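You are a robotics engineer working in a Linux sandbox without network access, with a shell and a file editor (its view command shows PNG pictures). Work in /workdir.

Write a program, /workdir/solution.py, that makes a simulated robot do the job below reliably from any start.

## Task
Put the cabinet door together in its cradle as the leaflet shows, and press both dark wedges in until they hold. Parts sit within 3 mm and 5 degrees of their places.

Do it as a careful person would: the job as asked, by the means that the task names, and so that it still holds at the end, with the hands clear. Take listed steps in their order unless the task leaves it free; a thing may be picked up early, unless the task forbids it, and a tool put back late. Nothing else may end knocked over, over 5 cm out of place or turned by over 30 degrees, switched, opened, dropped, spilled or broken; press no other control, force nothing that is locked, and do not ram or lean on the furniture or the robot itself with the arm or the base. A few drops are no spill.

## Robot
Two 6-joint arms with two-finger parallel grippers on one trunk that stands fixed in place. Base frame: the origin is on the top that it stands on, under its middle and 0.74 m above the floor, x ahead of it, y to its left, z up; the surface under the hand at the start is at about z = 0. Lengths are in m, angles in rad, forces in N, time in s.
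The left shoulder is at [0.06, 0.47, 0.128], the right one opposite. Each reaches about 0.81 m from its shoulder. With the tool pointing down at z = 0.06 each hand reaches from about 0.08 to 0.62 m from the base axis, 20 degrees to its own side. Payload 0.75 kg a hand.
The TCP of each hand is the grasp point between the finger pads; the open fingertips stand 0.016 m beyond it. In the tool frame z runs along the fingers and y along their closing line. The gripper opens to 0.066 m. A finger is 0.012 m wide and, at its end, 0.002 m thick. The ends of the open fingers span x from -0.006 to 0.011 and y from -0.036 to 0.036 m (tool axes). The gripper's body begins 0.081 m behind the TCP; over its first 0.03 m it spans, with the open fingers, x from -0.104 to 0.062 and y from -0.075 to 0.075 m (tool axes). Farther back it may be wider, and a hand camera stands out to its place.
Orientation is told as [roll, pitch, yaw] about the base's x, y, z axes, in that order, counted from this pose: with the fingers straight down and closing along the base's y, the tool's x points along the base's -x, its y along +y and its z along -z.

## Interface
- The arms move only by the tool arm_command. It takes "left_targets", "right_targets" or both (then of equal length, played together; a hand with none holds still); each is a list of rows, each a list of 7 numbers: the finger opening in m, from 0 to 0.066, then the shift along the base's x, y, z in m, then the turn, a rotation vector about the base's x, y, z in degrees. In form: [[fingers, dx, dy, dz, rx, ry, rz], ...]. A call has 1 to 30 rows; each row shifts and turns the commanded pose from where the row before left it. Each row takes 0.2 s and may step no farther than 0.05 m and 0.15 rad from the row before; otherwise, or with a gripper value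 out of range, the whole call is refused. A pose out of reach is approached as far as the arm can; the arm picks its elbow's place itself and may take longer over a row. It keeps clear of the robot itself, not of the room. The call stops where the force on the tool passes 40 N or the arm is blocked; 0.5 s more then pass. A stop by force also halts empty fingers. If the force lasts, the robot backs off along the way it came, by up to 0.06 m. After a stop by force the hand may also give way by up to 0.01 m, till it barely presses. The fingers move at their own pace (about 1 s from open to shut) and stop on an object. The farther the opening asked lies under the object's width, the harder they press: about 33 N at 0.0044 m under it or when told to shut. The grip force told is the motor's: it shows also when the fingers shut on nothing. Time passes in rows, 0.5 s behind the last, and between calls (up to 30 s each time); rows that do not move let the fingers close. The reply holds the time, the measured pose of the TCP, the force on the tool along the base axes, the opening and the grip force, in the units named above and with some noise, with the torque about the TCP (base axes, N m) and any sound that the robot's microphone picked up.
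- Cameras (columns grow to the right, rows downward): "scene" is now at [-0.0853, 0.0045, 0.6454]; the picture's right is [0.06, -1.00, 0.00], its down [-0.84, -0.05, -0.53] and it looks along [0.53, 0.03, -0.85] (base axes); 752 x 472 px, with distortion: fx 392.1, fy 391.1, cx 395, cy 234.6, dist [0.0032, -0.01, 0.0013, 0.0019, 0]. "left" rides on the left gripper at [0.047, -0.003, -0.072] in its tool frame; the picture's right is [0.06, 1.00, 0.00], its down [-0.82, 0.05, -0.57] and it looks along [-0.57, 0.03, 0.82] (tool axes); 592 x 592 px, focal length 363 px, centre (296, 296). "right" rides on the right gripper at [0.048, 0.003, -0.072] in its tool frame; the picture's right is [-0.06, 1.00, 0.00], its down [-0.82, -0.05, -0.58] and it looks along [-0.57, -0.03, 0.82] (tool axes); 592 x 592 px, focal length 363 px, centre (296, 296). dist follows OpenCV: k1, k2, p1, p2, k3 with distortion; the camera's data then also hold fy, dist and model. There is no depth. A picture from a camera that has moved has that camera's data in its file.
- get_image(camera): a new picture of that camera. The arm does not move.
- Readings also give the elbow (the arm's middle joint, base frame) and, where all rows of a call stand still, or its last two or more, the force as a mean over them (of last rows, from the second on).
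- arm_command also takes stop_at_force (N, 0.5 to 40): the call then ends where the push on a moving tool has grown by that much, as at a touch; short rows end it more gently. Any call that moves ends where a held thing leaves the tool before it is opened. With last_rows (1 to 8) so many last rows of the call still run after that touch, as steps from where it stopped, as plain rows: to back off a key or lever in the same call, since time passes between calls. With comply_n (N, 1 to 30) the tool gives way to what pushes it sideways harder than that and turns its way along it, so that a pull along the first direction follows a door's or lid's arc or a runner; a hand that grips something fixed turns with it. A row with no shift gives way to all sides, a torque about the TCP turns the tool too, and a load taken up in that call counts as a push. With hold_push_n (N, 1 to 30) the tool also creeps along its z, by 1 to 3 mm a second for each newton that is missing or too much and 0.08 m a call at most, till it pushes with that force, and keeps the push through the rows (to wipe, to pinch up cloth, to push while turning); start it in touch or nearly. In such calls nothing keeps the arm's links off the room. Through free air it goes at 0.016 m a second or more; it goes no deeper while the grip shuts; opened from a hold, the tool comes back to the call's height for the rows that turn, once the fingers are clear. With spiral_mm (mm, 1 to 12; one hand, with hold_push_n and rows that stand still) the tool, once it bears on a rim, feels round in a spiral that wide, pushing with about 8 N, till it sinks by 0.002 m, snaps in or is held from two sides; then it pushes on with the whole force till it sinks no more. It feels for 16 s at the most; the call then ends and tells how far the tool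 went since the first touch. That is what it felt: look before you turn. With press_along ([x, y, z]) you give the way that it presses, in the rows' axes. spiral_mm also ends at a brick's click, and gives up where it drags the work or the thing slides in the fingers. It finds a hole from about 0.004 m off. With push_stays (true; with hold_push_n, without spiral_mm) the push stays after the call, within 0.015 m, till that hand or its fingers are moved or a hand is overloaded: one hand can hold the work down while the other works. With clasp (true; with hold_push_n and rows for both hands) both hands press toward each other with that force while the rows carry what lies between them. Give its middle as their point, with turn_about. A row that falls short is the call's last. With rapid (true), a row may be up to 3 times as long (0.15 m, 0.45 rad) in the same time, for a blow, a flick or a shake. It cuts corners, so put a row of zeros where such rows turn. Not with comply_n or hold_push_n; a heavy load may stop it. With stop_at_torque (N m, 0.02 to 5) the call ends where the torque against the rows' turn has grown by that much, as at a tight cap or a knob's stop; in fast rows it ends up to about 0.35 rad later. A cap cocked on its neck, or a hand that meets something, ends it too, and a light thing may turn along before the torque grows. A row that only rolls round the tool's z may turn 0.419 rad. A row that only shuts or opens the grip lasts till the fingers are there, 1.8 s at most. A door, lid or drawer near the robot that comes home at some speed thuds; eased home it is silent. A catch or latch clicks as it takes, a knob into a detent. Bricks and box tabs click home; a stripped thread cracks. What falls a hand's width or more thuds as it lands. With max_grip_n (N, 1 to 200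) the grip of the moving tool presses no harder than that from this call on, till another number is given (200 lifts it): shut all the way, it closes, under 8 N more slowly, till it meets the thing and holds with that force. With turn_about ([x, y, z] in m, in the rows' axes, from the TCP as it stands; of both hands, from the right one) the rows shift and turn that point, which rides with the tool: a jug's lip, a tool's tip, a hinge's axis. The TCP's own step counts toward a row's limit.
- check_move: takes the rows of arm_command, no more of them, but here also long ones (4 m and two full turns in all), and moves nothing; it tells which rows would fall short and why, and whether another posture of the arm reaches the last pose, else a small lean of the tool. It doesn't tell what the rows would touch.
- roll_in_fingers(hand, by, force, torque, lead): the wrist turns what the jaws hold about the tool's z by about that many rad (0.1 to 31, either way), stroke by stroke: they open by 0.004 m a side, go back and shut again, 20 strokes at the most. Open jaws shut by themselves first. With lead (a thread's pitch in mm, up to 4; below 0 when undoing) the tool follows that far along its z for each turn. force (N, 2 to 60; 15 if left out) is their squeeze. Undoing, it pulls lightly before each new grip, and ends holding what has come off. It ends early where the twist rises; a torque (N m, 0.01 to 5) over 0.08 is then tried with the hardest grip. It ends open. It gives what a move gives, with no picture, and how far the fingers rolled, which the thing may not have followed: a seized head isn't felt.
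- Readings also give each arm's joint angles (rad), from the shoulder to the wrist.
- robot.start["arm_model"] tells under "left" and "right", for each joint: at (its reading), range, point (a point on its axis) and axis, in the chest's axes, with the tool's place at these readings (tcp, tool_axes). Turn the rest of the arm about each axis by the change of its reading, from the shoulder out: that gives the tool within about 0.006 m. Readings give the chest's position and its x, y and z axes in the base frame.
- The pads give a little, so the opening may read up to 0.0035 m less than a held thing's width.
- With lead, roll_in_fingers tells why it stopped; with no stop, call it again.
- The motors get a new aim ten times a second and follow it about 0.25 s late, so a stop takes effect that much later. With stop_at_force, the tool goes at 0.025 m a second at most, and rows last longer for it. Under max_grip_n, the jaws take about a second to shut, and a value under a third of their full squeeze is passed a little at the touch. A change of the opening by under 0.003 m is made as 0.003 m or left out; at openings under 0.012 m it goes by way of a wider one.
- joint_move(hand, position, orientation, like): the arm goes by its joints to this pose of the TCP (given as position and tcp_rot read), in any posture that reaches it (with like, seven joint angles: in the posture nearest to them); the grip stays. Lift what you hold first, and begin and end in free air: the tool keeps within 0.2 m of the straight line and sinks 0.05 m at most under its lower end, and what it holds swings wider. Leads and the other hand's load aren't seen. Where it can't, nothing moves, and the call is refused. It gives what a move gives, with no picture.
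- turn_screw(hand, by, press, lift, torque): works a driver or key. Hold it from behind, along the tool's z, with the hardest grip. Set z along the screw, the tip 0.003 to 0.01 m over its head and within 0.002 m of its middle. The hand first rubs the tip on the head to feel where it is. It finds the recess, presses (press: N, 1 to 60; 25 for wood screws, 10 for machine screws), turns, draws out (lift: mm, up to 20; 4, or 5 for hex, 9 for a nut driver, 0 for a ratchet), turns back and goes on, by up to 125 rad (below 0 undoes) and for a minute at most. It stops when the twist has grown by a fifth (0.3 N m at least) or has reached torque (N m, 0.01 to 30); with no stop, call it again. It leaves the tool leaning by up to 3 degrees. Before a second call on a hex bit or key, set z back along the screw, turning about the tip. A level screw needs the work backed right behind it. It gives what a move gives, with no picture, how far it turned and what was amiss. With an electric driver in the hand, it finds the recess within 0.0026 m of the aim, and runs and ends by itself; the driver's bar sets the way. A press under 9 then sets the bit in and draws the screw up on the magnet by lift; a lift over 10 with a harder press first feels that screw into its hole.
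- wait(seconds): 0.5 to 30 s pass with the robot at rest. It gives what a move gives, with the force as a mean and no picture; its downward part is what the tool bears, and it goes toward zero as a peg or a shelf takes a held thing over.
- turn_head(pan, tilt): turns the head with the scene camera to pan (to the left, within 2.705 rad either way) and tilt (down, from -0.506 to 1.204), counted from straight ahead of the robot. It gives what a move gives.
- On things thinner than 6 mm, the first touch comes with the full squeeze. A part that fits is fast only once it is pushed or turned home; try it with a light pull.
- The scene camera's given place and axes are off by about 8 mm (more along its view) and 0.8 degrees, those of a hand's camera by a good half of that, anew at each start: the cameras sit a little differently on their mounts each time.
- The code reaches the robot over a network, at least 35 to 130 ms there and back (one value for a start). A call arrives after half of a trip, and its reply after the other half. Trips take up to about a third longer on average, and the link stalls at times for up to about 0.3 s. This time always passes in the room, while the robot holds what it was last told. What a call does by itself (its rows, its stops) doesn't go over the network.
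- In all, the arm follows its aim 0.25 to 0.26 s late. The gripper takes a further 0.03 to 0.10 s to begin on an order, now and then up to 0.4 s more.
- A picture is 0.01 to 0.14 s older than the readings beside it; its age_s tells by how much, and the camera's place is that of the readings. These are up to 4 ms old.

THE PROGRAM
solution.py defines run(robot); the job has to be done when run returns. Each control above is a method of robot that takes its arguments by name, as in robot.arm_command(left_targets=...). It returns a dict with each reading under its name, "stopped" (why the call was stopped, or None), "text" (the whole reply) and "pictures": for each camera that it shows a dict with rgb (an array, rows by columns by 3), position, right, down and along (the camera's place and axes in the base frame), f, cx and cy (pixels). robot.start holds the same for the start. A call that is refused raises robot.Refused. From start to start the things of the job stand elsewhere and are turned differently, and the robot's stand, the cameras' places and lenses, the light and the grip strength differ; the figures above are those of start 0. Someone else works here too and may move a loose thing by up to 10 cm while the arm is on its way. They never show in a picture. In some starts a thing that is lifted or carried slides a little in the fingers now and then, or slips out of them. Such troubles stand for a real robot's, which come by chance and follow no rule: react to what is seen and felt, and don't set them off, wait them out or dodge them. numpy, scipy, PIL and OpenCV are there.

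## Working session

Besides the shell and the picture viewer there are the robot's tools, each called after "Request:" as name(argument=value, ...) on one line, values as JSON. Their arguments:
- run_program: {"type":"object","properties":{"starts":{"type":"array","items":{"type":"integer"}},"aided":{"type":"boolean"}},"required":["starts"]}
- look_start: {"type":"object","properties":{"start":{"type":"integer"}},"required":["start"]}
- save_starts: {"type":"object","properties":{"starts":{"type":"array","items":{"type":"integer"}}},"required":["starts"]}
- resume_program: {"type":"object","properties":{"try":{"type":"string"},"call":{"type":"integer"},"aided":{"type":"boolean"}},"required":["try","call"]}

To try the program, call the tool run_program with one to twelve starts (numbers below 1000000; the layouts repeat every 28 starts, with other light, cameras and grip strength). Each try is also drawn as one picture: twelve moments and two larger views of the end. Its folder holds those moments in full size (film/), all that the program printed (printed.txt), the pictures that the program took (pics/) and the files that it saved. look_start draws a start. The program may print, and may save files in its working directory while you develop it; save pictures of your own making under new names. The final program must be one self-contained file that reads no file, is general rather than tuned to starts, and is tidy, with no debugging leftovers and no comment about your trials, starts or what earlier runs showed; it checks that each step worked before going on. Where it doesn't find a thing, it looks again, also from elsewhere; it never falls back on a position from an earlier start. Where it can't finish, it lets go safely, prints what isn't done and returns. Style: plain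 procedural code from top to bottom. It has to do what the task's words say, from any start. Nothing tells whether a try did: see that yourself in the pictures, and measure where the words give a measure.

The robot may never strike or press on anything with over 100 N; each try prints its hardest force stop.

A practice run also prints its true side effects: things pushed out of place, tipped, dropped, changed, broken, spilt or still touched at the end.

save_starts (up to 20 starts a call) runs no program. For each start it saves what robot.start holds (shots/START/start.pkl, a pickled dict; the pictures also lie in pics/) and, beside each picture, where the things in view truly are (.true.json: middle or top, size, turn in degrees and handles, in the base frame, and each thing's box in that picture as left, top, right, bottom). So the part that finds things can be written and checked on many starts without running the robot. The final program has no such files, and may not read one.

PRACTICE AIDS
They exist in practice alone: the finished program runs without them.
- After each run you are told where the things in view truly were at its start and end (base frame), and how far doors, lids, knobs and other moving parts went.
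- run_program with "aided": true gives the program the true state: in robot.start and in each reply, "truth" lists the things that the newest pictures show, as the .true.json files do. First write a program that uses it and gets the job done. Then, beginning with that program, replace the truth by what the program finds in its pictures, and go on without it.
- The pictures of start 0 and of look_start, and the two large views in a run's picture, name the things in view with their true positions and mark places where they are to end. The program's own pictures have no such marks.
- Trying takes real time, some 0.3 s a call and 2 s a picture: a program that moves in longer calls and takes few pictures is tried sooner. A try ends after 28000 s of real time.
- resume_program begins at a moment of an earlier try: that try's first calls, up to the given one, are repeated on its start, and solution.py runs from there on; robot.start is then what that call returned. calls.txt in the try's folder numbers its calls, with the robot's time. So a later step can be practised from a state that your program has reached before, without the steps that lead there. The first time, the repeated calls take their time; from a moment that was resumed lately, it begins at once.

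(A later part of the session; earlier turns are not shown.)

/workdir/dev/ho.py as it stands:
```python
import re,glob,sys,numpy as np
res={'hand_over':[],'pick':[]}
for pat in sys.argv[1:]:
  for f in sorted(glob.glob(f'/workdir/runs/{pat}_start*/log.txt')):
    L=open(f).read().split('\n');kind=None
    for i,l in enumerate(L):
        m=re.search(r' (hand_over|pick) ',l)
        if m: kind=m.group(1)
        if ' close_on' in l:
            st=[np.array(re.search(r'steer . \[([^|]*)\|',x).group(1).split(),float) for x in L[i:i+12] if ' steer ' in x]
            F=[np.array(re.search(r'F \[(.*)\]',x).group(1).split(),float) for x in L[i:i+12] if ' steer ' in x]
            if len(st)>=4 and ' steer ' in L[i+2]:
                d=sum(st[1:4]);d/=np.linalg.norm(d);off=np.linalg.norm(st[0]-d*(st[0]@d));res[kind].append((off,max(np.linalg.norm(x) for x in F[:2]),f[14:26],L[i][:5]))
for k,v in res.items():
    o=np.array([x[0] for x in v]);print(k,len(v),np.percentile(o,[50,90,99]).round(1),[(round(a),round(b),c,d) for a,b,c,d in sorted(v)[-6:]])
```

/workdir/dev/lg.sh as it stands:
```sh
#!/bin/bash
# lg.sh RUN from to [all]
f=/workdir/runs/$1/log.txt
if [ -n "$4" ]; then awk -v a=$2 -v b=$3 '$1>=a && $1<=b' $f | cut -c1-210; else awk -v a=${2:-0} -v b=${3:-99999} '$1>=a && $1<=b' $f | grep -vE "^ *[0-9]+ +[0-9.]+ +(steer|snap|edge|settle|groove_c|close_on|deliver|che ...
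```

Request:
run_program(starts=[262,266,271,272,273,274,275,276,277,278,279,280])

```text
start 262: the program ran to its end; ended at 1017 s after 918 calls; force stops 0; side effects: none; picture: runs/051_start262/film.png
truly, at the start (base frame, m): upper stile middle [0.133, 0.105, 0.023], turned -95.0 degrees; end rail middle [0.405, 0.165, 0.023], turned -44.0 degrees; middle rail middle [0.415, 0.284, 0.01], turned 152.0 degrees; end rail middle [0.392, 0.097, 0.01], turned 48.0 degrees; raised panel middle [0.234, -0.3, 0.074], turned -90.0 degrees; raised panel middle [0.298, -0.3, 0.074], turned -90.0 degrees; dark wedge middle [0.15, -0.258, 0.028], turned -90.0 degrees; dark wedge middle [0.15, -0.302, 0.028], turned -90.0 degrees; lower stile middle [0.215, 0.03, 0.035], turned -90.0 degrees; door leaflet middle [0.584, 0.03, 0.133], turned -90.0 degrees
truly, at the end (base frame, m): upper stile middle [0.215, 0.03, 0.2], turned -90.0 degrees; end rail middle [0.215, 0.18, 0.117], turned -90.0 degrees; middle rail middle [0.215, 0.03, 0.117], turned 90.0 degrees; end rail middle [0.215, -0.12, 0.117], turned 90.0 degrees; raised panel middle [0.215, -0.046, 0.116], turned -90.0 degrees; raised panel middle [0.215, 0.104, 0.116], turned -90.0 degrees; dark wedge middle [0.215, 0.199, 0.216], turned 90.0 degrees; dark wedge middle [0.215, -0.139, 0.216], turned 91.0 degrees
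The door is together and both wedges hold.
calls 912 clock 1017 real 1299 cpu 172

start 266: the program ran to its end; ended at 904 s after 809 calls; force stops 0; side effects: none; picture: runs/051_start266/film.png
truly, at the start (base frame, m): upper stile middle [0.207, -0.11, 0.023], turned -79.0 degrees; end rail middle [0.517, 0.147, 0.01], turned -95.0 degrees; middle rail middle [0.224, 0.3, 0.01], turned -89.0 degrees; end rail middle [0.402, 0.004, 0.01], turned -15.0 degrees; raised panel middle [0.334, -0.4, 0.074], turned -90.0 degrees; raised panel middle [0.398, -0.4, 0.074], turned -90.0 degrees; dark wedge middle [0.25, -0.358, 0.028], turned -90.0 degrees; dark wedge middle [0.25, -0.402, 0.028], turned -90.0 degrees; lower stile middle [0.315, -0.07, 0.035], turned -90.0 degrees; door leaflet middle [0.61, -0.177, 0.133], turned -73.0 degrees
truly, at the end (base frame, m): upper stile middle [0.315, -0.07, 0.2], turned 90.0 degrees; end rail middle [0.315, -0.22, 0.117], turned 90.0 degrees; middle rail middle [0.315, -0.071, 0.117], turned -90.0 degrees; end rail middle [0.315, 0.08, 0.117], turned -90.0 degrees; raised panel middle [0.315, -0.145, 0.116], turned 90.0 degrees; raised panel middle [0.315, 0.004, 0.116], turned -90.0 degrees; dark wedge middle [0.315, -0.239, 0.216], turned 90.0 degrees; dark wedge middle [0.316, 0.099, 0.216], turned 90.0 degrees
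The door is together and both wedges hold.
calls 802 clock 904 real 1141 cpu 146

start 271: the program ran to its end; ended at 991 s after 872 calls; force stops 0; side effects: none; picture: runs/051_start271/film.png
truly, at the start (base frame, m): upper stile middle [0.232, 0.028, 0.023], turned -92.0 degrees; end rail middle [0.471, 0.111, 0.01], turned 24.0 degrees; middle rail middle [0.471, 0.2, 0.02], turned -114.0 degrees; end rail middle [0.128, 0.017, 0.01], turned 179.0 degrees; raised panel middle [0.334, -0.35, 0.074], turned -90.0 degrees; raised panel middle [0.398, -0.35, 0.074], turned -90.0 degrees; dark wedge middle [0.25, -0.308, 0.028], turned -90.0 degrees; dark wedge middle [0.25, -0.352, 0.028], turned -90.0 degrees; lower stile middle [0.315, -0.02, 0.035], turned -90.0 degrees; door leaflet middle [0.69, -0.033, 0.133], turned -89.0 degrees
truly, at the end (base frame, m): upper stile middle [0.315, -0.02, 0.2], turned -90.0 degrees; end rail middle [0.315, 0.13, 0.117], turned -90.0 degrees; middle rail middle [0.315, -0.02, 0.117], turned -90.0 degrees; end rail middle [0.315, -0.17, 0.117], turned 90.0 degrees; raised panel middle [0.315, -0.096, 0.116], turned -90.0 degrees; raised panel middle [0.315, 0.054, 0.116], turned 90.0 degrees; dark wedge middle [0.315, -0.189, 0.216], turned 90.0 degrees; dark wedge middle [0.315, 0.149, 0.216], turned 90.0 degrees
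Trouble: the rail slipped out of the hand.
The door is together and both wedges hold.
calls 867 clock 991 real 1225 cpu 166

start 272: the program ran to its end; ended at 1945 s after 1554 calls; force stops 0; side effects: none; picture: runs/051_start272/film.png
truly, at the start (base frame, m): upper stile middle [0.192, 0.03, 0.023], turned -90.0 degrees; end rail middle [0.093, 0.079, 0.01], turned 3.0 degrees; middle rail middle [0.295, 0.456, 0.01], turned 58.0 degrees; end rail middle [0.403, 0.191, 0.01], turned -29.0 degrees; raised panel middle [0.284, -0.3, 0.074], turned -90.0 degrees; raised panel middle [0.348, -0.3, 0.074], turned -90.0 degrees; dark wedge middle [0.2, -0.258, 0.028], turned -90.0 degrees; dark wedge middle [0.2, -0.302, 0.028], turned -90.0 degrees; lower stile middle [0.265, 0.03, 0.035], turned -90.0 degrees; door leaflet middle [0.627, -0.058, 0.133], turned -86.0 degrees
truly, at the end (base frame, m): upper stile middle [0.265, 0.031, 0.2], turned -90.0 degrees; end rail middle [0.265, -0.12, 0.117], turned 90.0 degrees; middle rail middle [0.265, 0.03, 0.117], turned 90.0 degrees; end rail middle [0.265, 0.181, 0.117], turned -90.0 degrees; raised panel middle [0.265, -0.046, 0.116], turned -90.0 degrees; raised panel middle [0.265, 0.106, 0.116], turned 90.0 degrees; dark wedge middle [0.265, 0.2, 0.216], turned 90.0 degrees; dark wedge middle [0.265, -0.139, 0.216], turned 90.0 degrees
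Trouble: the panel slipped out of the hand.
Trouble: the panel slipped out of the hand.
Trouble: the panel has shifted.
Trouble: the panel has shifted.
Trouble: the panel has shifted.
Trouble: the panel has turned too far in the hand.
The door is together and both wedges hold.
calls 1538 clock 1945 real 2038 cpu 335

start 273: the program ran to its end; ended at 876 s after 799 calls; force stops 0; side effects: none; picture: runs/051_start273/film.png
truly, at the start (base frame, m): upper stile middle [0.176, 0.057, 0.023], turned 80.0 degrees; end rail middle [0.446, 0.399, 0.01], turned -102.0 degrees; middle rail middle [0.435, 0.212, 0.01], turned 156.0 degrees; end rail middle [0.445, -0.067, 0.01], turned 163.0 degrees; raised panel middle [0.334, -0.3, 0.074], turned -90.0 degrees; raised panel middle [0.398, -0.3, 0.074], turned -90.0 degrees; dark wedge middle [0.25, -0.258, 0.028], turned -90.0 degrees; dark wedge middle [0.25, -0.302, 0.028], turned -90.0 degrees; lower stile middle [0.315, 0.03, 0.035], turned -90.0 degrees; door leaflet middle [0.641, 0.16, 0.133], turned -93.0 degrees
truly, at the end (base frame, m): upper stile middle [0.315, 0.03, 0.2], turned -90.0 degrees; end rail middle [0.315, 0.18, 0.117], turned -90.0 degrees; middle rail middle [0.315, 0.03, 0.117], turned 90.0 degrees; end rail middle [0.315, -0.12, 0.117], turned 90.0 degrees; raised panel middle [0.315, -0.046, 0.116], turned -90.0 degrees; raised panel middle [0.315, 0.104, 0.116], turned -90.0 degrees; dark wedge middle [0.315, 0.199, 0.216], turned 90.0 degrees; dark wedge middle [0.315, -0.139, 0.216], turned -89.0 degrees
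The door is together and both wedges hold.
calls 793 clock 876 real 1120 cpu 145

start 274: the program ran to its end; ended at 931 s after 799 calls; force stops 0; side effects: none; picture: runs/051_start274/film.png
truly, at the start (base frame, m): upper stile middle [0.474, -0.108, 0.023], turned 117.0 degrees; end rail middle [0.125, 0.316, 0.01], turned 110.0 degrees; middle rail middle [0.533, 0.206, 0.01], turned -3.0 degrees; end rail middle [0.301, 0.127, 0.073], turned -179.0 degrees; raised panel middle [0.334, -0.4, 0.074], turned -90.0 degrees; raised panel middle [0.398, -0.4, 0.074], turned -90.0 degrees; dark wedge middle [0.25, -0.358, 0.028], turned -90.0 degrees; dark wedge middle [0.25, -0.402, 0.028], turned -90.0 degrees; lower stile middle [0.315, -0.07, 0.035], turned -90.0 degrees; door leaflet middle [0.684, -0.07, 0.133], turned -90.0 degrees
truly, at the end (base frame, m): upper stile middle [0.315, -0.07, 0.2], turned 90.0 degrees; end rail middle [0.315, -0.22, 0.117], turned 90.0 degrees; middle rail middle [0.315, -0.07, 0.117], turned -90.0 degrees; end rail middle [0.315, 0.08, 0.117], turned -90.0 degrees; raised panel middle [0.315, -0.145, 0.116], turned -90.0 degrees; raised panel middle [0.315, 0.005, 0.116], turned -90.0 degrees; dark wedge middle [0.315, -0.239, 0.216], turned 92.0 degrees; dark wedge middle [0.315, 0.099, 0.216], turned 90.0 degrees
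The door is together and both wedges hold.
calls 790 clock 931 real 1177 cpu 152

start 275: the program ran to its end; ended at 1072 s after 939 calls; force stops 0; side effects: none; picture: runs/051_start275/film.png
truly, at the start (base frame, m): upper stile middle [0.378, 0.068, 0.023], turned -107.0 degrees; end rail middle [0.013, 0.119, 0.01], turned 105.0 degrees; middle rail middle [0.392, 0.345, 0.01], turned -25.0 degrees; end rail middle [0.128, 0.167, 0.017], turned 12.0 degrees; raised panel middle [0.234, -0.3, 0.074], turned -90.0 degrees; raised panel middle [0.298, -0.3, 0.074], turned -90.0 degrees; dark wedge middle [0.15, -0.258, 0.028], turned -90.0 degrees; dark wedge middle [0.15, -0.302, 0.028], turned -90.0 degrees; lower stile middle [0.215, 0.03, 0.035], turned -90.0 degrees; door leaflet middle [0.582, -0.004, 0.133], turned -89.0 degrees
truly, at the end (base frame, m): upper stile middle [0.215, 0.03, 0.2], turned 90.0 degrees; end rail middle [0.215, -0.12, 0.117], turned 90.0 degrees; middle rail middle [0.215, 0.03, 0.117], turned -90.0 degrees; end rail middle [0.215, 0.18, 0.117], turned -90.0 degrees; raised panel middle [0.215, -0.045, 0.116], turned -90.0 degrees; raised panel middle [0.215, 0.105, 0.116], turned 90.0 degrees; dark wedge middle [0.215, 0.199, 0.216], turned 90.0 degrees; dark wedge middle [0.215, -0.139, 0.216], turned 91.0 degrees
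Trouble: the rail is not where it was.
Trouble: the upper stile slipped out of the hand.
The door is together and both wedges hold.
calls 929 clock 1071 real 1271 cpu 160

start 276: the program ran to its end; ended at 989 s after 824 calls; force stops 0; side effects: none; picture: runs/051_start276/film.png
truly, at the start (base frame, m): upper stile middle [0.412, -0.113, 0.023], turned 109.0 degrees; end rail middle [0.329, 0.378, 0.01], turned 176.0 degrees; middle rail middle [0.123, -0.121, 0.01], turned -153.0 degrees; end rail middle [0.166, 0.123, 0.034], turned 100.0 degrees; raised panel middle [0.284, -0.4, 0.074], turned -90.0 degrees; raised panel middle [0.348, -0.4, 0.074], turned -90.0 degrees; dark wedge middle [0.2, -0.358, 0.028], turned -90.0 degrees; dark wedge middle [0.2, -0.402, 0.028], turned -90.0 degrees
truly, at the end (base frame, m): upper stile middle [0.265, -0.07, 0.2], turned -90.0 degrees; end rail middle [0.265, -0.22, 0.117], turned 90.0 degrees; middle rail middle [0.265, -0.07, 0.117], turned -90.0 degrees; end rail middle [0.265, 0.08, 0.117], turned -90.0 degrees; raised panel middle [0.265, -0.145, 0.116], turned 90.0 degrees; raised panel middle [0.265, 0.005, 0.116], turned -90.0 degrees; dark wedge middle [0.265, -0.239, 0.216], turned 90.0 degrees; dark wedge middle [0.264, 0.1, 0.216], turned 89.0 degrees
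The door is together and both wedges hold.
calls 817 clock 989 real 1201 cpu 152

start 277: the program ran to its end; ended at 1059 s after 896 calls; force stops 0; side effects: none; picture: runs/051_start277/film.png
truly, at the start (base frame, m): upper stile middle [0.147, 0.115, 0.023], turned 107.0 degrees; end rail middle [0.521, 0.3, 0.01], turned 47.0 degrees; middle rail middle [0.444, 0.054, 0.01], turned 151.0 degrees; end rail middle [0.39, 0.475, 0.01], turned -96.0 degrees; raised panel middle [0.334, -0.3, 0.074], turned -90.0 degrees; raised panel middle [0.398, -0.3, 0.074], turned -90.0 degrees; dark wedge middle [0.25, -0.258, 0.028], turned -90.0 degrees; dark wedge middle [0.25, -0.302, 0.028], turned -90.0 degrees; lower stile middle [0.315, 0.03, 0.035], turned -90.0 degrees; door leaflet middle [0.602, -0.069, 0.133], turned -98.0 degrees
truly, at the end (base frame, m): upper stile middle [0.315, 0.03, 0.2], turned 90.0 degrees; end rail middle [0.315, -0.12, 0.117], turned 90.0 degrees; middle rail middle [0.315, 0.03, 0.117], turned 90.0 degrees; end rail middle [0.315, 0.18, 0.117], turned -90.0 degrees; raised panel middle [0.315, 0.105, 0.116], turned -90.0 degrees; raised panel middle [0.315, -0.045, 0.116], turned 90.0 degrees; dark wedge middle [0.315, 0.199, 0.216], turned -91.0 degrees; dark wedge middle [0.315, -0.139, 0.216], turned -90.0 degrees
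Trouble: the rail is not where it was.
Trouble: no free way for the left arm.
The door is together and both wedges hold.
calls 892 clock 1059 real 1305 cpu 172

start 278: the program ran to its end; ended at 1092 s after 961 calls; force stops 0; side effects: none; picture: runs/051_start278/film.png
truly, at the start (base frame, m): upper stile middle [0.199, -0.026, 0.023], turned -93.0 degrees; end rail middle [0.191, 0.223, 0.026], turned 131.0 degrees; middle rail middle [0.165, 0.261, 0.01], turned 85.0 degrees; end rail middle [0.429, 0.121, 0.01], turned 164.0 degrees; raised panel middle [0.334, -0.3, 0.074], turned -90.0 degrees; raised panel middle [0.398, -0.3, 0.074], turned -90.0 degrees; dark wedge middle [0.25, -0.258, 0.028], turned -90.0 degrees; dark wedge middle [0.25, -0.302, 0.028], turned -90.0 degrees; lower stile middle [0.315, 0.03, 0.035], turned -90.0 degrees; door leaflet middle [0.608, 0.092, 0.133], turned -82.0 degrees
truly, at the end (base frame, m): upper stile middle [0.315, 0.03, 0.2], turned -90.0 degrees; end rail middle [0.315, -0.12, 0.117], turned 90.0 degrees; middle rail middle [0.315, 0.03, 0.117], turned 90.0 degrees; end rail middle [0.315, 0.18, 0.117], turned -90.0 degrees; raised panel middle [0.315, -0.045, 0.116], turned -90.0 degrees; raised panel middle [0.315, 0.104, 0.116], turned 90.0 degrees; dark wedge middle [0.315, 0.199, 0.216], turned -90.0 degrees; dark wedge middle [0.315, -0.139, 0.216], turned 90.0 degrees
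Trouble: the rail slipped out of the hand.
Trouble: a move was stopped: stopped (left hand): the held thing left the tool; the commanded pose is now the measured one.
Trouble: the wedge slipped out of the hand.
The door is together and both wedges hold.
calls 955 clock 1091 real 1307 cpu 183

start 279: the program ran to its end; ended at 924 s after 846 calls; force stops 0; side effects: none; picture: runs/051_start279/film.png
truly, at the start (base frame, m): upper stile middle [0.195, 0.052, 0.023], turned -101.0 degrees; end rail middle [0.388, 0.105, 0.038], turned 97.0 degrees; middle rail middle [0.382, 0.041, 0.01], turned 4.0 degrees; end rail middle [0.486, 0.194, 0.01], turned 19.0 degrees; raised panel middle [0.334, -0.3, 0.074], turned -90.0 degrees; raised panel middle [0.398, -0.3, 0.074], turned -90.0 degrees; dark wedge middle [0.25, -0.258, 0.028], turned -90.0 degrees; dark wedge middle [0.25, -0.302, 0.028], turned -90.0 degrees; lower stile middle [0.315, 0.03, 0.035], turned -90.0 degrees; door leaflet middle [0.674, 0.095, 0.133], turned -91.0 degrees
truly, at the end (base frame, m): upper stile middle [0.315, 0.03, 0.2], turned 90.0 degrees; end rail middle [0.315, 0.18, 0.117], turned -90.0 degrees; middle rail middle [0.315, 0.03, 0.117], turned 90.0 degrees; end rail middle [0.315, -0.12, 0.117], turned 90.0 degrees; raised panel middle [0.315, -0.045, 0.116], turned -90.0 degrees; raised panel middle [0.315, 0.104, 0.116], turned -90.0 degrees; dark wedge middle [0.315, 0.199, 0.216], turned 89.0 degrees; dark wedge middle [0.315, -0.139, 0.216], turned -89.0 degrees
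The door is together and both wedges hold.
calls 840 clock 924 real 1172 cpu 150

start 280: the program ran to its end; ended at 1120 s after 948 calls; force stops 0; side effects: none; picture: runs/051_start280/film.png
truly, at the start (base frame, m): upper stile middle [0.475, 0.137, 0.023], turned -100.0 degrees; end rail middle [0.448, 0.209, 0.043], turned 74.0 degrees; middle rail middle [0.187, 0.164, 0.01], turned 46.0 degrees; end rail middle [0.315, 0.41, 0.01], turned 78.0 degrees; raised panel middle [0.334, -0.3, 0.074], turned -90.0 degrees; raised panel middle [0.398, -0.3, 0.074], turned -90.0 degrees; dark wedge middle [0.25, -0.258, 0.028], turned -90.0 degrees; dark wedge middle [0.25, -0.302, 0.028], turned -90.0 degrees; lower stile middle [0.315, 0.03, 0.035], turned -90.0 degrees; door leaflet middle [0.642, 0.056, 0.133], turned -90.0 degrees
truly, at the end (base frame, m): upper stile middle [0.315, 0.03, 0.2], turned 90.0 degrees; end rail middle [0.315, -0.12, 0.117], turned 90.0 degrees; middle rail middle [0.315, 0.03, 0.117], turned 90.0 degrees; end rail middle [0.315, 0.18, 0.117], turned -90.0 degrees; raised panel middle [0.315, 0.105, 0.116], turned -90.0 degrees; raised panel middle [0.315, -0.044, 0.116], turned 90.0 degrees; dark wedge middle [0.315, 0.199, 0.216], turned -90.0 degrees; dark wedge middle [0.315, -0.139, 0.216], turned -90.0 degrees
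Trouble: the rail is not where it was.
Trouble: the panel slipped out of the hand.
The door is together and both wedges hold.
calls 944 clock 1120 real 1344 cpu 178
```

```bash
cd /workdir; export OMP_NUM_THREADS=1 OPENBLAS_NUM_THREADS=1; python dev/ho.py 051; dev/lg.sh 051_start272 380 1330 | grep -vE "recall|-> False|find|-> None|-> score|refit|wiggle|-> \[|feel_down|press|-> width|pass_rim|-> True" | cut -c1-150 | head -90; grep -B12 -A6 "no free way" runs/051_start277/log.txt | cut -c1-170
```

```text
hand_over 38 [ 3.   6.1 18.5] [(5, 4, '051_start262', ' 513 '), (6, 2, '051_start272', ' 816 '), (7, 5, '051_start266', ' 475 '), (8, 2, '051_start275', ' 205 '), (8, 2, '051_start276', ' 478 '), (25, 5, '051_start272', ' 766 ')]
pick 112 [2.  4.3 5.6] [(5, 2, '051_start271', ' 588 '), (5, 2, '051_start278', ' 197 '), (5, 5, '051_start278', ' 741 '), (5, 2, '051_start276', '  64 '), (6, 5, '051_start262', ' 727 '), (7, 5, '051_start280', ' 763 ')]
442 take_one ['panel 2']
442 pick panel 2 right clx ap[ 0. -0. -1.] pin[  0 -10   0] cost 1.7
462 hand_over to left clx ap[-0. -0.  1.] pin[ 0 20  0]
493 put panel 2 left seat [269.32 101.66 116.  ] cost 0.0
494 STOPPED joint_move stopped (left hand): the held thing left the tool; the commanded pose is now the measured one
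494 TEXT heard: thud
494 TROUBLE the panel slipped out of the hand
513 take_one ['panel 2']
513 drag panel 2
544 -> loose
546 take_one ['panel 2']
546 drag panel 2
572 -> loose
574 take_one ['panel 2']
574 scoop panel 2 left clx ap[ 0. -1.  0.] pin[ 0 56 -2] cost 0.6 open 0.066
601 hand_over to right clx ap[ 0. -0. -1.] pin[0 0 0]
628 hand_over to left clx ap[0.  0.3 1. ] pin[  0  10 -28]
660 put panel 2 left seat [269.32 101.66 116.  ] cost 0.0
663 STOPPED joint_move stopped (left hand): the held thing left the tool; the commanded pose is now the measured one
663 TEXT heard: thud
663 TROUBLE the panel slipped out of the hand
681 -> placed
695 take_one ['panel 2']
695 scoop panel 2 left clx ap[ 0. -1.  0.] pin[ 0 56 -2] cost 0.6 open 0.066
720 hand_over to right clx ap[ 0. -0. -1.] pin[0 0 0]
726 TROUBLE the panel has shifted
726 hand_over to right clx ap[0. 1. 0.] pin[0 0 0]
754 hand_over to left clx ap[-0.  -0.3  1. ] pin[  0  10 -14]
784 hand_over to right clx ap[ 0. -0. -1.] pin[0 0 0]
790 TROUBLE the panel has shifted
790 put panel 2 left seat [269.32 101.66 116.  ] cost 0.5
802 TROUBLE the panel has shifted
802 hand_over to right clx ap[ 0.   1.  -0.3] pin[0 0 0]
834 hand_over to left clx ap[-0.  -0.3  1. ] pin[  0   0 -28]
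865 put panel 2 left seat [269.32 101.66 116.  ] cost 0.0
1067 TROUBLE the panel has turned too far in the hand
1068 set_down 
1098 take_one ['panel 2']
1098 scoop panel 2 left clx ap[0. 1. 0.] pin[  0 -56   2] cost 0.5 open 0.066
1122 hand_over to right clx ap[ 0.  -1.   0.3] pin[0 0 0]
1151 hand_over to left clx ap[ 0.   0.3 -1. ] pin[ 0  0 28]
1180 put panel 2 left seat [269.32 101.66 116.  ] cost 0.0
1241 take_one ['upper stile']
1241 pick upper stile left clx ap[ 0.  -0.3 -1. ] pin[ 0  0 14] cost 0.0
1261 put upper stile left seat [269.55  26.66 199.5 ] cost 0.0
1304 take_one ['wedge 1', 'wedge 2']
1304 pick wedge 1 right clx ap[ 0.  -0.1 -1. ] pin[ 0  0 14] cost 0.3
1325 put wedge 1 right seat [ 270.06 -141.84  215.5 ] cost 0.0
 363  461.1      edge [[-1.2, -0.1, -1.7]] -> [[0.3, -0.4, 0.7]] F [ 1.  1. -1.]
 363  461.1      -> 0.8
 365  463.5     -> width 0.0155
 366  465.5    steer r [0.0 0.0 65.0|0.0 0.0 0.0] miss [-1.3 -1.3 -1.8|-0.3 0.1 0.3] F [-0. -1. -4.]
 368  466.6    snap scene s0.95 n207 [-0.0 0.0 0.0|-0.0 0.0 0.0] 
 369  466.6    snap right s0.87 n83 [-0.2 0.0 -0.3|0.0 0.0 -0.0] 
 369  466.6    refit panel 1 1 368:s0.89 w0.51 n43 369:s0.88 w0.53 n73 moved [-0.3 0.8 -25.4|0.7 0.2 0.2] [ 328.78 -301.45  112.76]
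 369  466.6  deliver 
 369  466.6   hand_over to left clx ap[-0.  -0.3  1. ] pin[  0   0 -14]
 374  472.7    snap right s0.81 n110 [-0.1 0.1 0.0|-0.0 -0.0 -0.0] 
 375  472.7    snap scene s0.95 n218 [0.0 -0.0 -0.0|0.0 0.0 -0.0] 
 375  472.7    refit panel 1 1 374:s0.84 w0.58 n73 375:s0.73 w0.43 n60 moved [0.1 0.6 0.7|-0.2 -0.0 -0.3] [ 312.79 -147.38  381.27]
 375  472.7  TROUBLE no free way for the left arm
 375  472.7  deliver 
 375  472.7   hand_over to left clx ap[-0.  -0.3  1. ] pin[  0   0 -14]
 378  486.8    snap right s0.86 n89 [-0.0 0.0 0.1|0.0 0.0 0.0] 
 379  486.8    snap scene s0.95 n218 [0.0 0.0 -0.0|0.0 0.0 -0.0] 
 379  486.8    refit panel 1 1 378:s0.74 w0.54 n59 379:s0.85 w0.52 n65 moved [0.2 -0.3 -0.2|-0.4 0.0 -0.1] [252.65 -65.23 433.61]
 380  490.0    REFUSED joint_move it found no way there; nothing moved
```

```bash
cd /workdir; export OMP_NUM_THREADS=1 OPENBLAS_NUM_THREADS=1; dev/lg.sh 051_start272 720 802 a | grep -vE "edge|snap|settle|-> [0-9.]+$" | cut -c1-190; dev/lg.sh 051_start272 865 1068 | cut -c1-170 | head -70
```

```text
 720  966.7    refit panel 2 1 719:s0.88 w0.67 n57 720:s0.86 w0.39 n41 moved [6.4 -3.1 -3.5|3.9 2.1 -7.6] seat [107.7 -110.4 -13.3|54.3 91.5 -8.0]
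 720  966.7  deliver 
 720  966.7   hand_over to right clx ap[ 0. -0. -1.] pin[0 0 0]
 726  974.7    refit panel 2 1 725:s0.48 w0.23 n26 726:s0.60 w0.36 n72 moved [1.9 17.3 -51.0|-21.8 0.2 -5.5] seat [99.2 -221.4 138.1|-4.9 -8.9 -20.1]
 726  974.7  TROUBLE the panel has shifted
 726  974.7  deliver 
 726  974.7   hand_over to right clx ap[0. 1. 0.] pin[0 0 0]
 730  979.7    refit panel 2 0 729:s0.52 w0.28 n39 730:s0.45 w0.35 n93 moved [0.0 0.0 0.0|0.0 0.0 0.0] seat [80.9 -189.4 195.8|-8.6 23.0 -19.8]
 735  987.7    refit panel 2 0 735:s0.62 w0.40 n87 moved [0.0 0.0 0.0|0.0 0.0 0.0] seat [80.5 -188.4 196.8|-8.7 23.1 -19.9]
 735  987.7    close_on 
 736  990.4      steer r [3.7 13.8 -0.7|0.0 -0.1 -0.0] miss [0.6 0.9 -0.6|-0.1 0.1 0.0] F [-1. -2. -0.]
 738  992.5     steer r [2.4 8.9 -4.0|-0.4 0.3 -0.6] miss [-0.0 -1.1 -1.5|0.5 0.8 -0.1] F [-1. -2. -0.]
 739  993.5     steer r [3.0 10.4 -0.6|-0.5 -0.8 0.1] miss [-0.2 0.3 0.9|-0.1 -0.6 0.2] F [-2. -2. -1.]
 740  994.5     steer r [3.2 9.0 -3.0|0.1 0.6 -0.2] miss [0.3 -0.7 0.5|0.3 0.0 -0.3] F [-1. -1. -0.]
 745  999.9     -> width 0.0156
 747 1002.6    steer l [18.6 41.0 -0.8|0.0 0.0 0.0] miss [0.4 -0.1 -1.5|-0.2 0.4 0.1] F [ 4. -3.  1.]
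 750 1003.7    refit panel 2 1 749:s0.48 w0.33 n96 750:s0.74 w0.38 n74 moved [-4.1 -0.5 -9.2|1.5 0.8 -1.3] seat [77.8 -187.8 186.5|-7.3 25.2 -21.2]
 754 1013.5   hand_over to left clx ap[-0.  -0.3  1. ] pin[  0  10 -14]
 754 1013.5    REFUSED joint_move it found no way there; nothing moved
 760 1021.2    refit panel 2 1 759:s0.81 w0.37 n24 760:s0.58 w0.44 n75 moved [0.1 -0.1 0.7|0.8 -0.7 0.3] seat [37.3 -246.9 180.9|12.9 145.6 -37.8]
 766 1029.6    refit panel 2 1 766:s0.77 w0.56 n103 moved [9.2 4.4 -17.2|-1.8 -0.1 -0.9] seat [46.3 -243.1 163.4|13.6 144.9 -40.5]
 766 1029.6    close_on 
 767 1031.6      steer l [14.1 -4.3 -28.0|-1.3 -0.2 -1.0] miss [-0.3 -0.3 2.3|-0.3 0.1 -0.0] F [-0. -1.  2.]
 769 1033.5     steer l [2.4 -7.7 -3.7|-0.2 0.2 -0.0] miss [0.1 1.3 -4.4|0.6 0.2 0.1] F [-2.  4. -1.]
 770 1034.4     steer l [3.2 -8.5 -1.6|-0.6 -0.2 -0.1] miss [-0.3 -0.6 -0.4|-0.2 0.2 -0.1] F [-3.  4. -2.]
 771 1035.2     steer l [3.7 -6.6 -5.6|0.2 -0.2 0.1] miss [-0.6 0.5 -0.8|0.1 0.0 -0.2] F [-3.  5. -2.]
 776 1040.5     -> width 0.0152
 778 1043.2    steer r [-12.0 -39.4 18.2|0.0 0.0 0.0] miss [-1.1 0.7 3.0|0.5 -0.5 -0.0] F [2. 2. 1.]
 781 1044.4    refit panel 2 1 780:s0.65 w0.51 n46 781:s0.57 w0.41 n66 moved [-4.3 -12.5 5.4|2.2 0.2 1.1] seat [43.1 -255.8 167.4|12.9 145.5 -37.4]
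 784 1051.1   hand_over to right clx ap[ 0. -0. -1.] pin[0 0 0]
 790 1057.2    refit panel 2 1 789:s0.93 w0.56 n39 790:s0.68 w0.35 n125 moved [-16.3 9.0 34.8|2.2 2.2 3.9] seat [-92.2 -53.1 306.6|120.8 1.5 -14.6]
 790 1057.2  TROUBLE the panel has shifted
 790 1057.2  deliver 
 790 1057.2   put panel 2 left seat [269.32 101.66 116.  ] cost 0.5
 802 1074.3    refit panel 2 1 800:s0.41 w0.19 n24 798:s0.60 w0.25 n151 moved [-22.4 -23.7 -7.5|0.9 -1.5 -4.5] seat [-23.3 -21.7 176.9|1.0 -1.6 -4.3]
 802 1074.3  TROUBLE the panel has shifted
 802 1074.3  deliver 
 802 1074.3   hand_over to right clx ap[ 0.   1.  -0.3] pin[0 0 0]
865 put panel 2 left seat [269.32 101.66 116.  ] cost 0.0
880 refit panel 2 1 878:s0.68 w0.49 n81 876:s0.36 w0.24 n193 moved [-1.4 0.0 -4.8|0.3 -0.3 0.2] seat [-2.3 1.3 178.0|0.5 -0.2 0.3]
888 refit panel 2 0 887:s0.39 w0.25 n193 moved [0.0 0.0 0.0|0.0 0.0 0.0] seat [-1.1 -0.3 177.0|0.3 -0.3 0.3]
888 pass_rim 0.173
893 refit panel 2 1 892:s0.62 w0.27 n177 moved [0.9 -2.7 11.2|-5.2 0.7 -0.1] seat [0.5 -2.5 179.7|-5.0 0.2 -0.2]
902 refit panel 2 1 901:s0.60 w0.28 n193 moved [0.0 0.1 -0.2|-0.0 0.0 -0.1] seat [-0.8 -0.3 188.9|0.3 -0.0 -0.2]
906 wiggle 168.6
907 -> [171.68 171.01]
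910 refit panel 2 1 909:s0.63 w0.28 n191 moved [-0.2 1.5 0.3|2.0 -0.0 0.1] seat [-0.4 1.1 171.6|1.7 -0.4 0.1]
918 refit panel 2 1 917:s0.64 w0.29 n189 moved [-0.0 -0.1 -0.2|0.0 -0.0 0.0] seat [0.4 -0.0 176.0|0.3 0.2 0.1]
923 refit panel 2 1 922:s0.64 w0.30 n192 moved [0.1 0.5 0.0|4.2 -0.1 0.0] seat [-0.1 -2.4 168.5|4.1 -0.0 -0.3]
932 refit panel 2 1 931:s0.62 w0.28 n193 moved [0.1 0.3 -0.1|0.3 -0.1 0.1] seat [-1.0 -1.4 179.3|-0.4 -0.4 -0.0]
934 wiggle 168.4
935 -> [171.11 170.31]
938 refit panel 2 1 937:s0.63 w0.29 n195 moved [-0.1 -0.3 0.4|2.3 -0.0 -0.2] seat [-1.4 -0.3 171.1|1.9 -0.2 -0.1]
947 refit panel 2 1 946:s0.61 w0.27 n192 moved [0.2 -0.1 0.1|0.2 0.0 -0.0] seat [-0.2 0.7 176.9|0.0 -0.0 -0.1]
949 wiggle 167.6
950 -> [169.73 169.38]
953 refit panel 2 1 952:s0.63 w0.29 n192 moved [-0.1 0.3 -0.0|3.3 -0.0 0.0] seat [-1.3 1.0 169.5|3.1 0.0 -0.0]
962 refit panel 2 1 961:s0.63 w0.28 n191 moved [-0.1 0.0 0.2|0.1 -0.0 0.0] seat [0.9 0.7 175.1|0.1 0.1 0.2]
962 -> False
973 refit panel 2 1 971:s0.62 w0.53 n91 969:s0.70 w0.30 n170 moved [4.9 0.7 -14.5|1.1 -4.7 0.7] seat [6.2 2.6 169.3|1.5 -4.5 1.0]
982 refit panel 2 1 981:s0.68 w0.31 n193 moved [1.0 0.3 0.7|0.2 -0.6 0.3] seat [1.0 0.4 180.0|-0.1 -0.6 0.1]
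990 refit panel 2 1 989:s0.70 w0.31 n189 moved [-0.6 -0.0 -0.0|-0.1 -0.1 0.0] seat [-0.7 -0.5 177.3|0.2 0.1 -0.0]
990 pass_rim 0.173
995 refit panel 2 1 994:s0.69 w0.31 n191 moved [-0.7 -0.1 0.4|0.1 -0.0 0.0] seat [-0.6 0.2 170.2|0.0 0.0 0.0]
995 -> True
995 pass_rim 0.129
1005 refit panel 2 1 1004:s0.63 w0.29 n166 moved [-1.1 -0.9 0.6|-0.2 0.6 -0.2] seat [-1.0 -2.4 125.1|0.4 0.6 -0.3]
1005 -> True
1008 wiggle 110.2
1009 -> [116.08 114.7 ]
1012 refit panel 2 1 1011:s0.69 w0.31 n153 moved [-0.6 1.1 0.5|1.7 0.6 -0.2] seat [-1.3 -0.1 115.8|1.1 0.6 -0.3]
1013 wiggle 108.8
1014 -> [116.55 114.53]
1017 refit panel 2 1 1016:s0.65 w0.31 n145 moved [-0.3 0.7 0.6|1.9 0.1 -0.2] seat [-1.5 -1.0 116.1|0.9 -0.1 -0.1]
1018 wiggle 109.2
1019 -> [117.56 115.26]
1022 refit panel 2 1 1021:s0.65 w0.30 n148 moved [0.1 1.2 -0.4|2.0 -0.1 -0.2] seat [-1.0 -0.3 116.0|0.9 -0.2 0.1]
1023 wiggle 109.0
1024 -> [110.67 110.49]
1027 refit panel 2 1 1026:s0.72 w0.34 n144 moved [0.0 1.8 0.3|3.6 -0.1 -0.4] seat [-2.2 1.8 110.9|3.5 0.2 -0.5]
1031 wiggle 78.3
1032 -> [78.53 78.25]
1035 refit panel 2 1 1034:s0.73 w0.30 n120 moved [-0.7 0.1 1.0|0.7 0.8 0.1] seat [-5.1 -0.8 79.4|0.6 1.4 0.0]
1044 refit panel 2 1 1042:s0.60 w0.44 n77 1040:s0.45 w0.25 n125 moved [-2.7 -0.4 -2.2|-0.9 3.4 -0.1] seat [-7.6 0.2 184.0|0.0 4.8 0.2]
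1053 refit panel 2 0 1052:s0.41 w0.22 n111 moved [0.0 0.0 0.0|0.0 0.0 0.0] seat [-1.4 0.9 178.1|-0.3 -0.4 0.0]
1053 pass_rim 0.173
1058 refit panel 2 0 1057:s0.46 w0.23 n109 moved [0.0 0.0 0.0|0.0 0.0 0.0] seat [1.2 -1.1 168.8|0.7 0.3 -0.2]
1058 -> True
1058 pass_rim 0.129
1063 wiggle 141.4
1064 -> [143.68 143.27]
1067 refit panel 2 1 1066:s0.76 w0.36 n120 moved [1.7 7.7 2.5|19.6 -3.9 0.6] seat [1.8 6.9 145.9|19.3 -4.1 0.5]
1067 TROUBLE the panel has turned too far in the hand
1068 set_down 
```

```bash
cd /workdir; export OMP_NUM_THREADS=1 OPENBLAS_NUM_THREADS=1; python dev/ov.py 051_start272 "panel 2" 725 760 766 800 798 876 887 901 1052; dev/lg.sh 051_start272 370 494 | grep refit | cut -c1-120
```

```text
375 refit panel 1 1 374:s0.90 w0.45 n36 375:s0.70 w0.43 n71 moved [0.2 0.4 -1.8|0.1 1.2 0.1] [ 289.2  -303.82  137.93]
388 refit panel 1 1 386:s0.90 w0.53 n76 384:s0.90 w0.42 n134 moved [-0.5 0.2 -0.1|-0.5 0.0 0.1] seat [-0.3 -0.2 181.3|-1
396 refit panel 1 1 395:s0.86 w0.41 n138 moved [-0.1 -0.5 0.2|0.0 -0.1 -0.0] seat [0.4 -0.6 176.6|0.3 -0.1 -0.1]
401 refit panel 1 1 400:s0.82 w0.44 n162 moved [-0.1 -0.2 -0.2|-0.0 -0.1 -0.1] seat [-0.1 -0.1 167.5|0.0 -0.2 -0.2]
411 refit panel 1 1 410:s0.90 w0.45 n177 moved [0.5 0.0 0.1|0.1 -0.2 -0.2] seat [0.0 1.1 122.5|-0.7 0.0 0.2]
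425 refit panel 1 1 424:s0.85 w0.41 n69 moved [0.2 0.1 0.2|0.2 -0.0 -0.0] seat [-0.1 0.9 17.6|-0.1 -0.1 0.1]
434 refit panel 1 1 432:s0.90 w0.47 n166 moved [0.1 0.9 -0.5|-0.0 -0.0 -0.3] seat [0.1 0.9 0.1|-0.0 -0.0 -0.3]
449 refit panel 2 1 448:s0.85 w0.40 n30 449:s0.89 w0.53 n97 moved [-0.2 0.3 -1.1|0.2 0.7 0.1] [ 353.32 -302.77   72.88]
462 refit panel 2 1 461:s0.95 w0.48 n55 462:s0.86 w0.54 n34 moved [0.2 -1.4 -0.3|0.1 0.1 -0.2] [ 353.38 -302.93  138.  ]
468 refit panel 2 1 467:s0.58 w0.37 n59 468:s0.70 w0.48 n80 moved [0.5 -0.8 0.2|-0.2 -0.0 0.0] [ 318.53 -110.15  360.84]
476 refit panel 2 1 476:s0.86 w0.47 n19 moved [-1.0 0.8 -0.4|0.5 -0.1 -0.1] [ 317.19 -109.18  363.9 ]
490 refit panel 2 1 489:s0.75 w0.49 n77 490:s0.64 w0.45 n30 moved [0.9 0.4 1.4|-0.2 -0.3 0.2] [ 317.53 -110.08  365.44]
```

View /workdir/v/a.png

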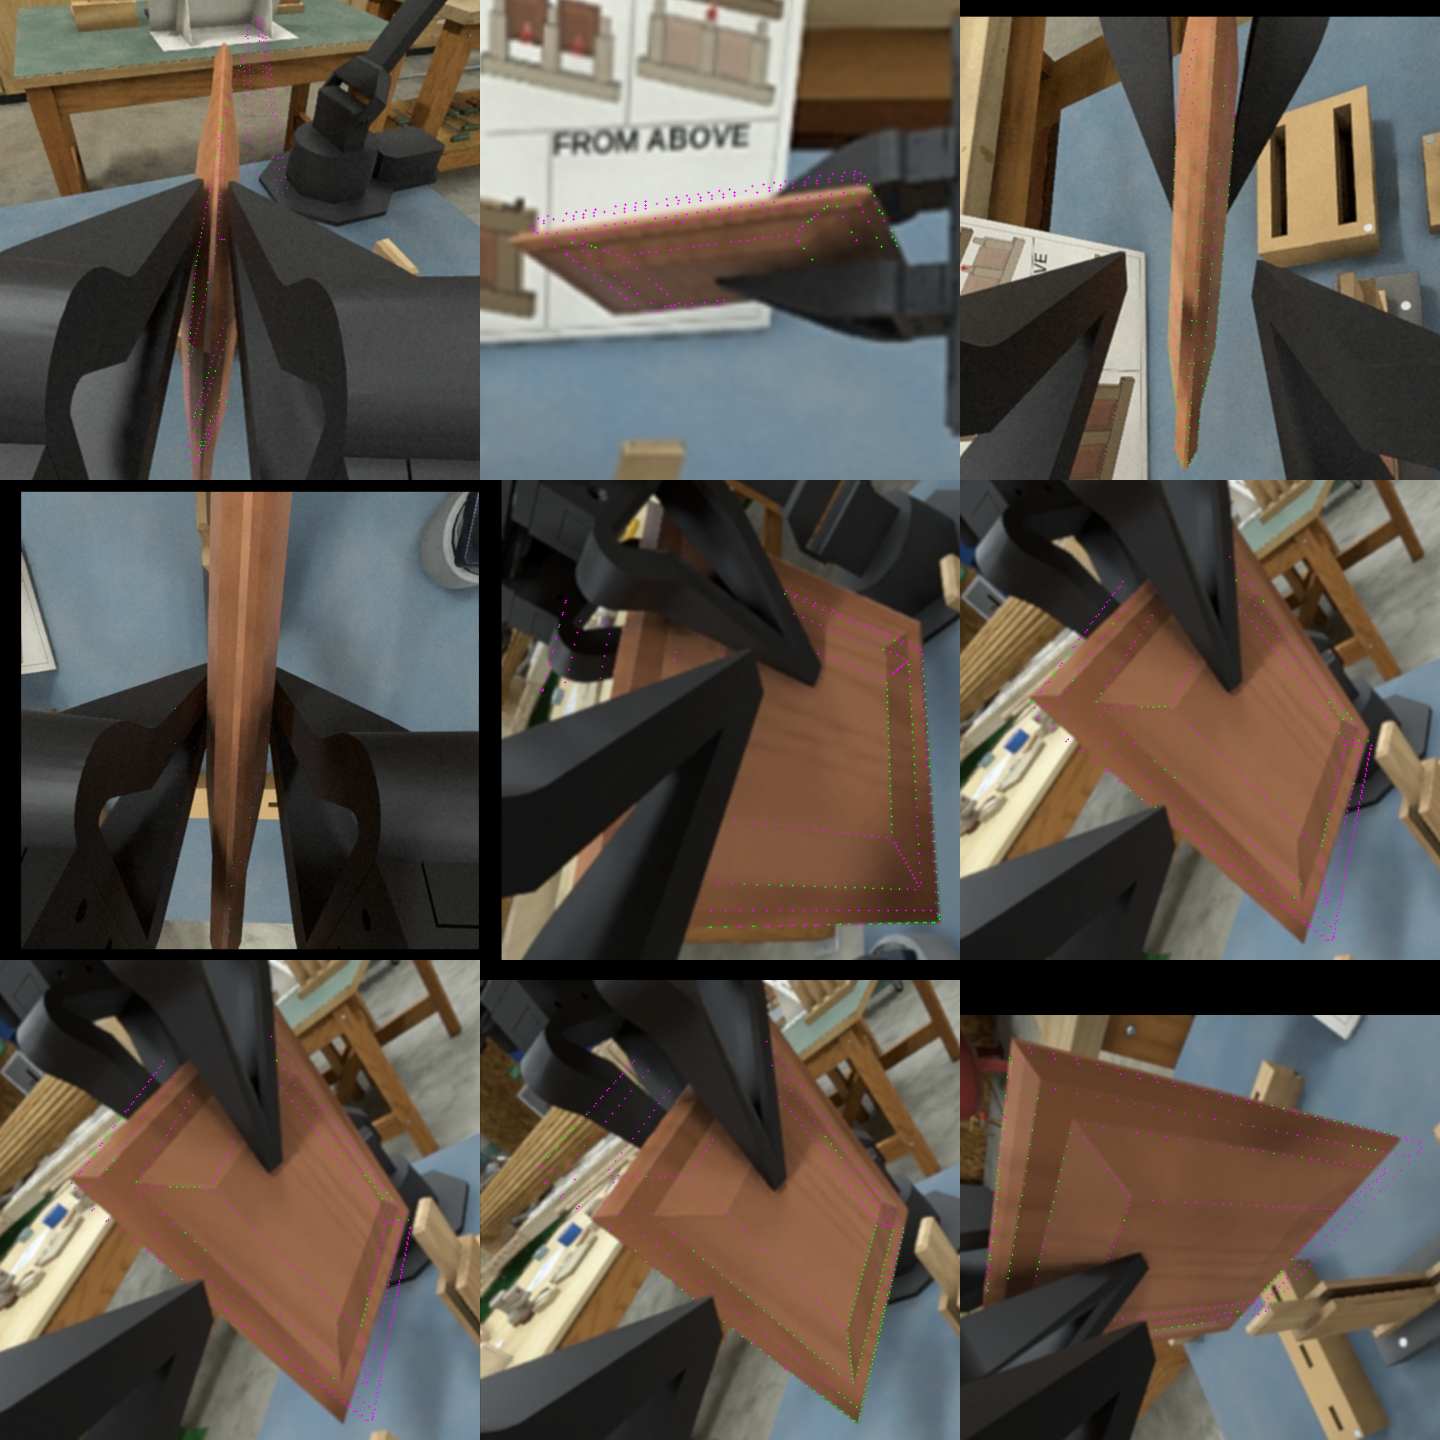

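```bash
cd /workdir && ls && wc -l src/*.py && cat dev/build.sh && grep -n "def " src/f_move.py
```

```text
dev
pics
runs
shots
solution.py
src
start0
v
    82 src/a_base.py
   108 src/b_kin.py
   167 src/c_shapes.py
   428 src/d_see.py
   195 src/e_plan.py
   413 src/f_move.py
   228 src/g_find.py
   598 src/h_carry.py
   420 src/i_job.py
  2639 total
#!/bin/bash
# build.sh            -> clean solution.py ; build.sh dbg [extra python line] -> with debug layer
cd /workdir
cat src/[a-z]_*.py > solution.py
if [ "$1" = dbg ]; then echo "" >> solution.py; echo "RESUME=None;DEAF={};RANDOM=0;WRONG={};TROUBLES=8;DROP={};STOP_AFTER=None;$2" >> solution.py; cat dev/z_debug.py >> solution.py; fi
python -c "import ast;ast.parse(open('solution.py').read())" && wc -l solution.py
9:def bodies_of(job, *without):
15:def fixtures(job):
19:def tool_of(arm):
23:def nearby_posture(arm, tools):
28:def holder_of(job, name):
32:def call(job, control, **arguments):
54:def read_arm(arm, reply):
66:def send(job, arm, aims):
79:def set_fingers(job, arm, opening):
86:def sag(arm, joints):
93:def swing(job, arm, goal, splits=0):
115:def obstacles_for(job, arm, *without):
119:def load_of(job, arm):
123:def way_out(arm, joints, room):
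142:def travel(job, arm, goal):
148:    def room(joints):
165:def park(job, arm):
169:def bend_elbow(job, arm):
176:def lead_along(job, arm, path, free=False):
195:def follow(job, arm, tools, free=False):
203:def steer(job, arm, goal, free=False):
211:def advance(job, arm, start, goal, stages):
221:def edge_toward(job, arm, goal, points, weights, free):
244:def settle(job, arm, goal, points=(PINCH,), weights=(1, 1, 1), tries=5):
254:def press(job, arm, touch, force):
268:def snap(job, camera):
307:def pictures(job, *cameras):
312:def singly(job, *cameras):
317:def viewpoint(job, arm, points, distance, liking, without=(), keep_off=()):
343:def look_at(job, arm, points, distance, liking, without=(), keep_off=()):
353:def skin_of(thing):
357:def refit(job, name, groups, doubt):
387:def other_poses(job, arm, views):
402:def measure_held(job, arm, *groups):
```

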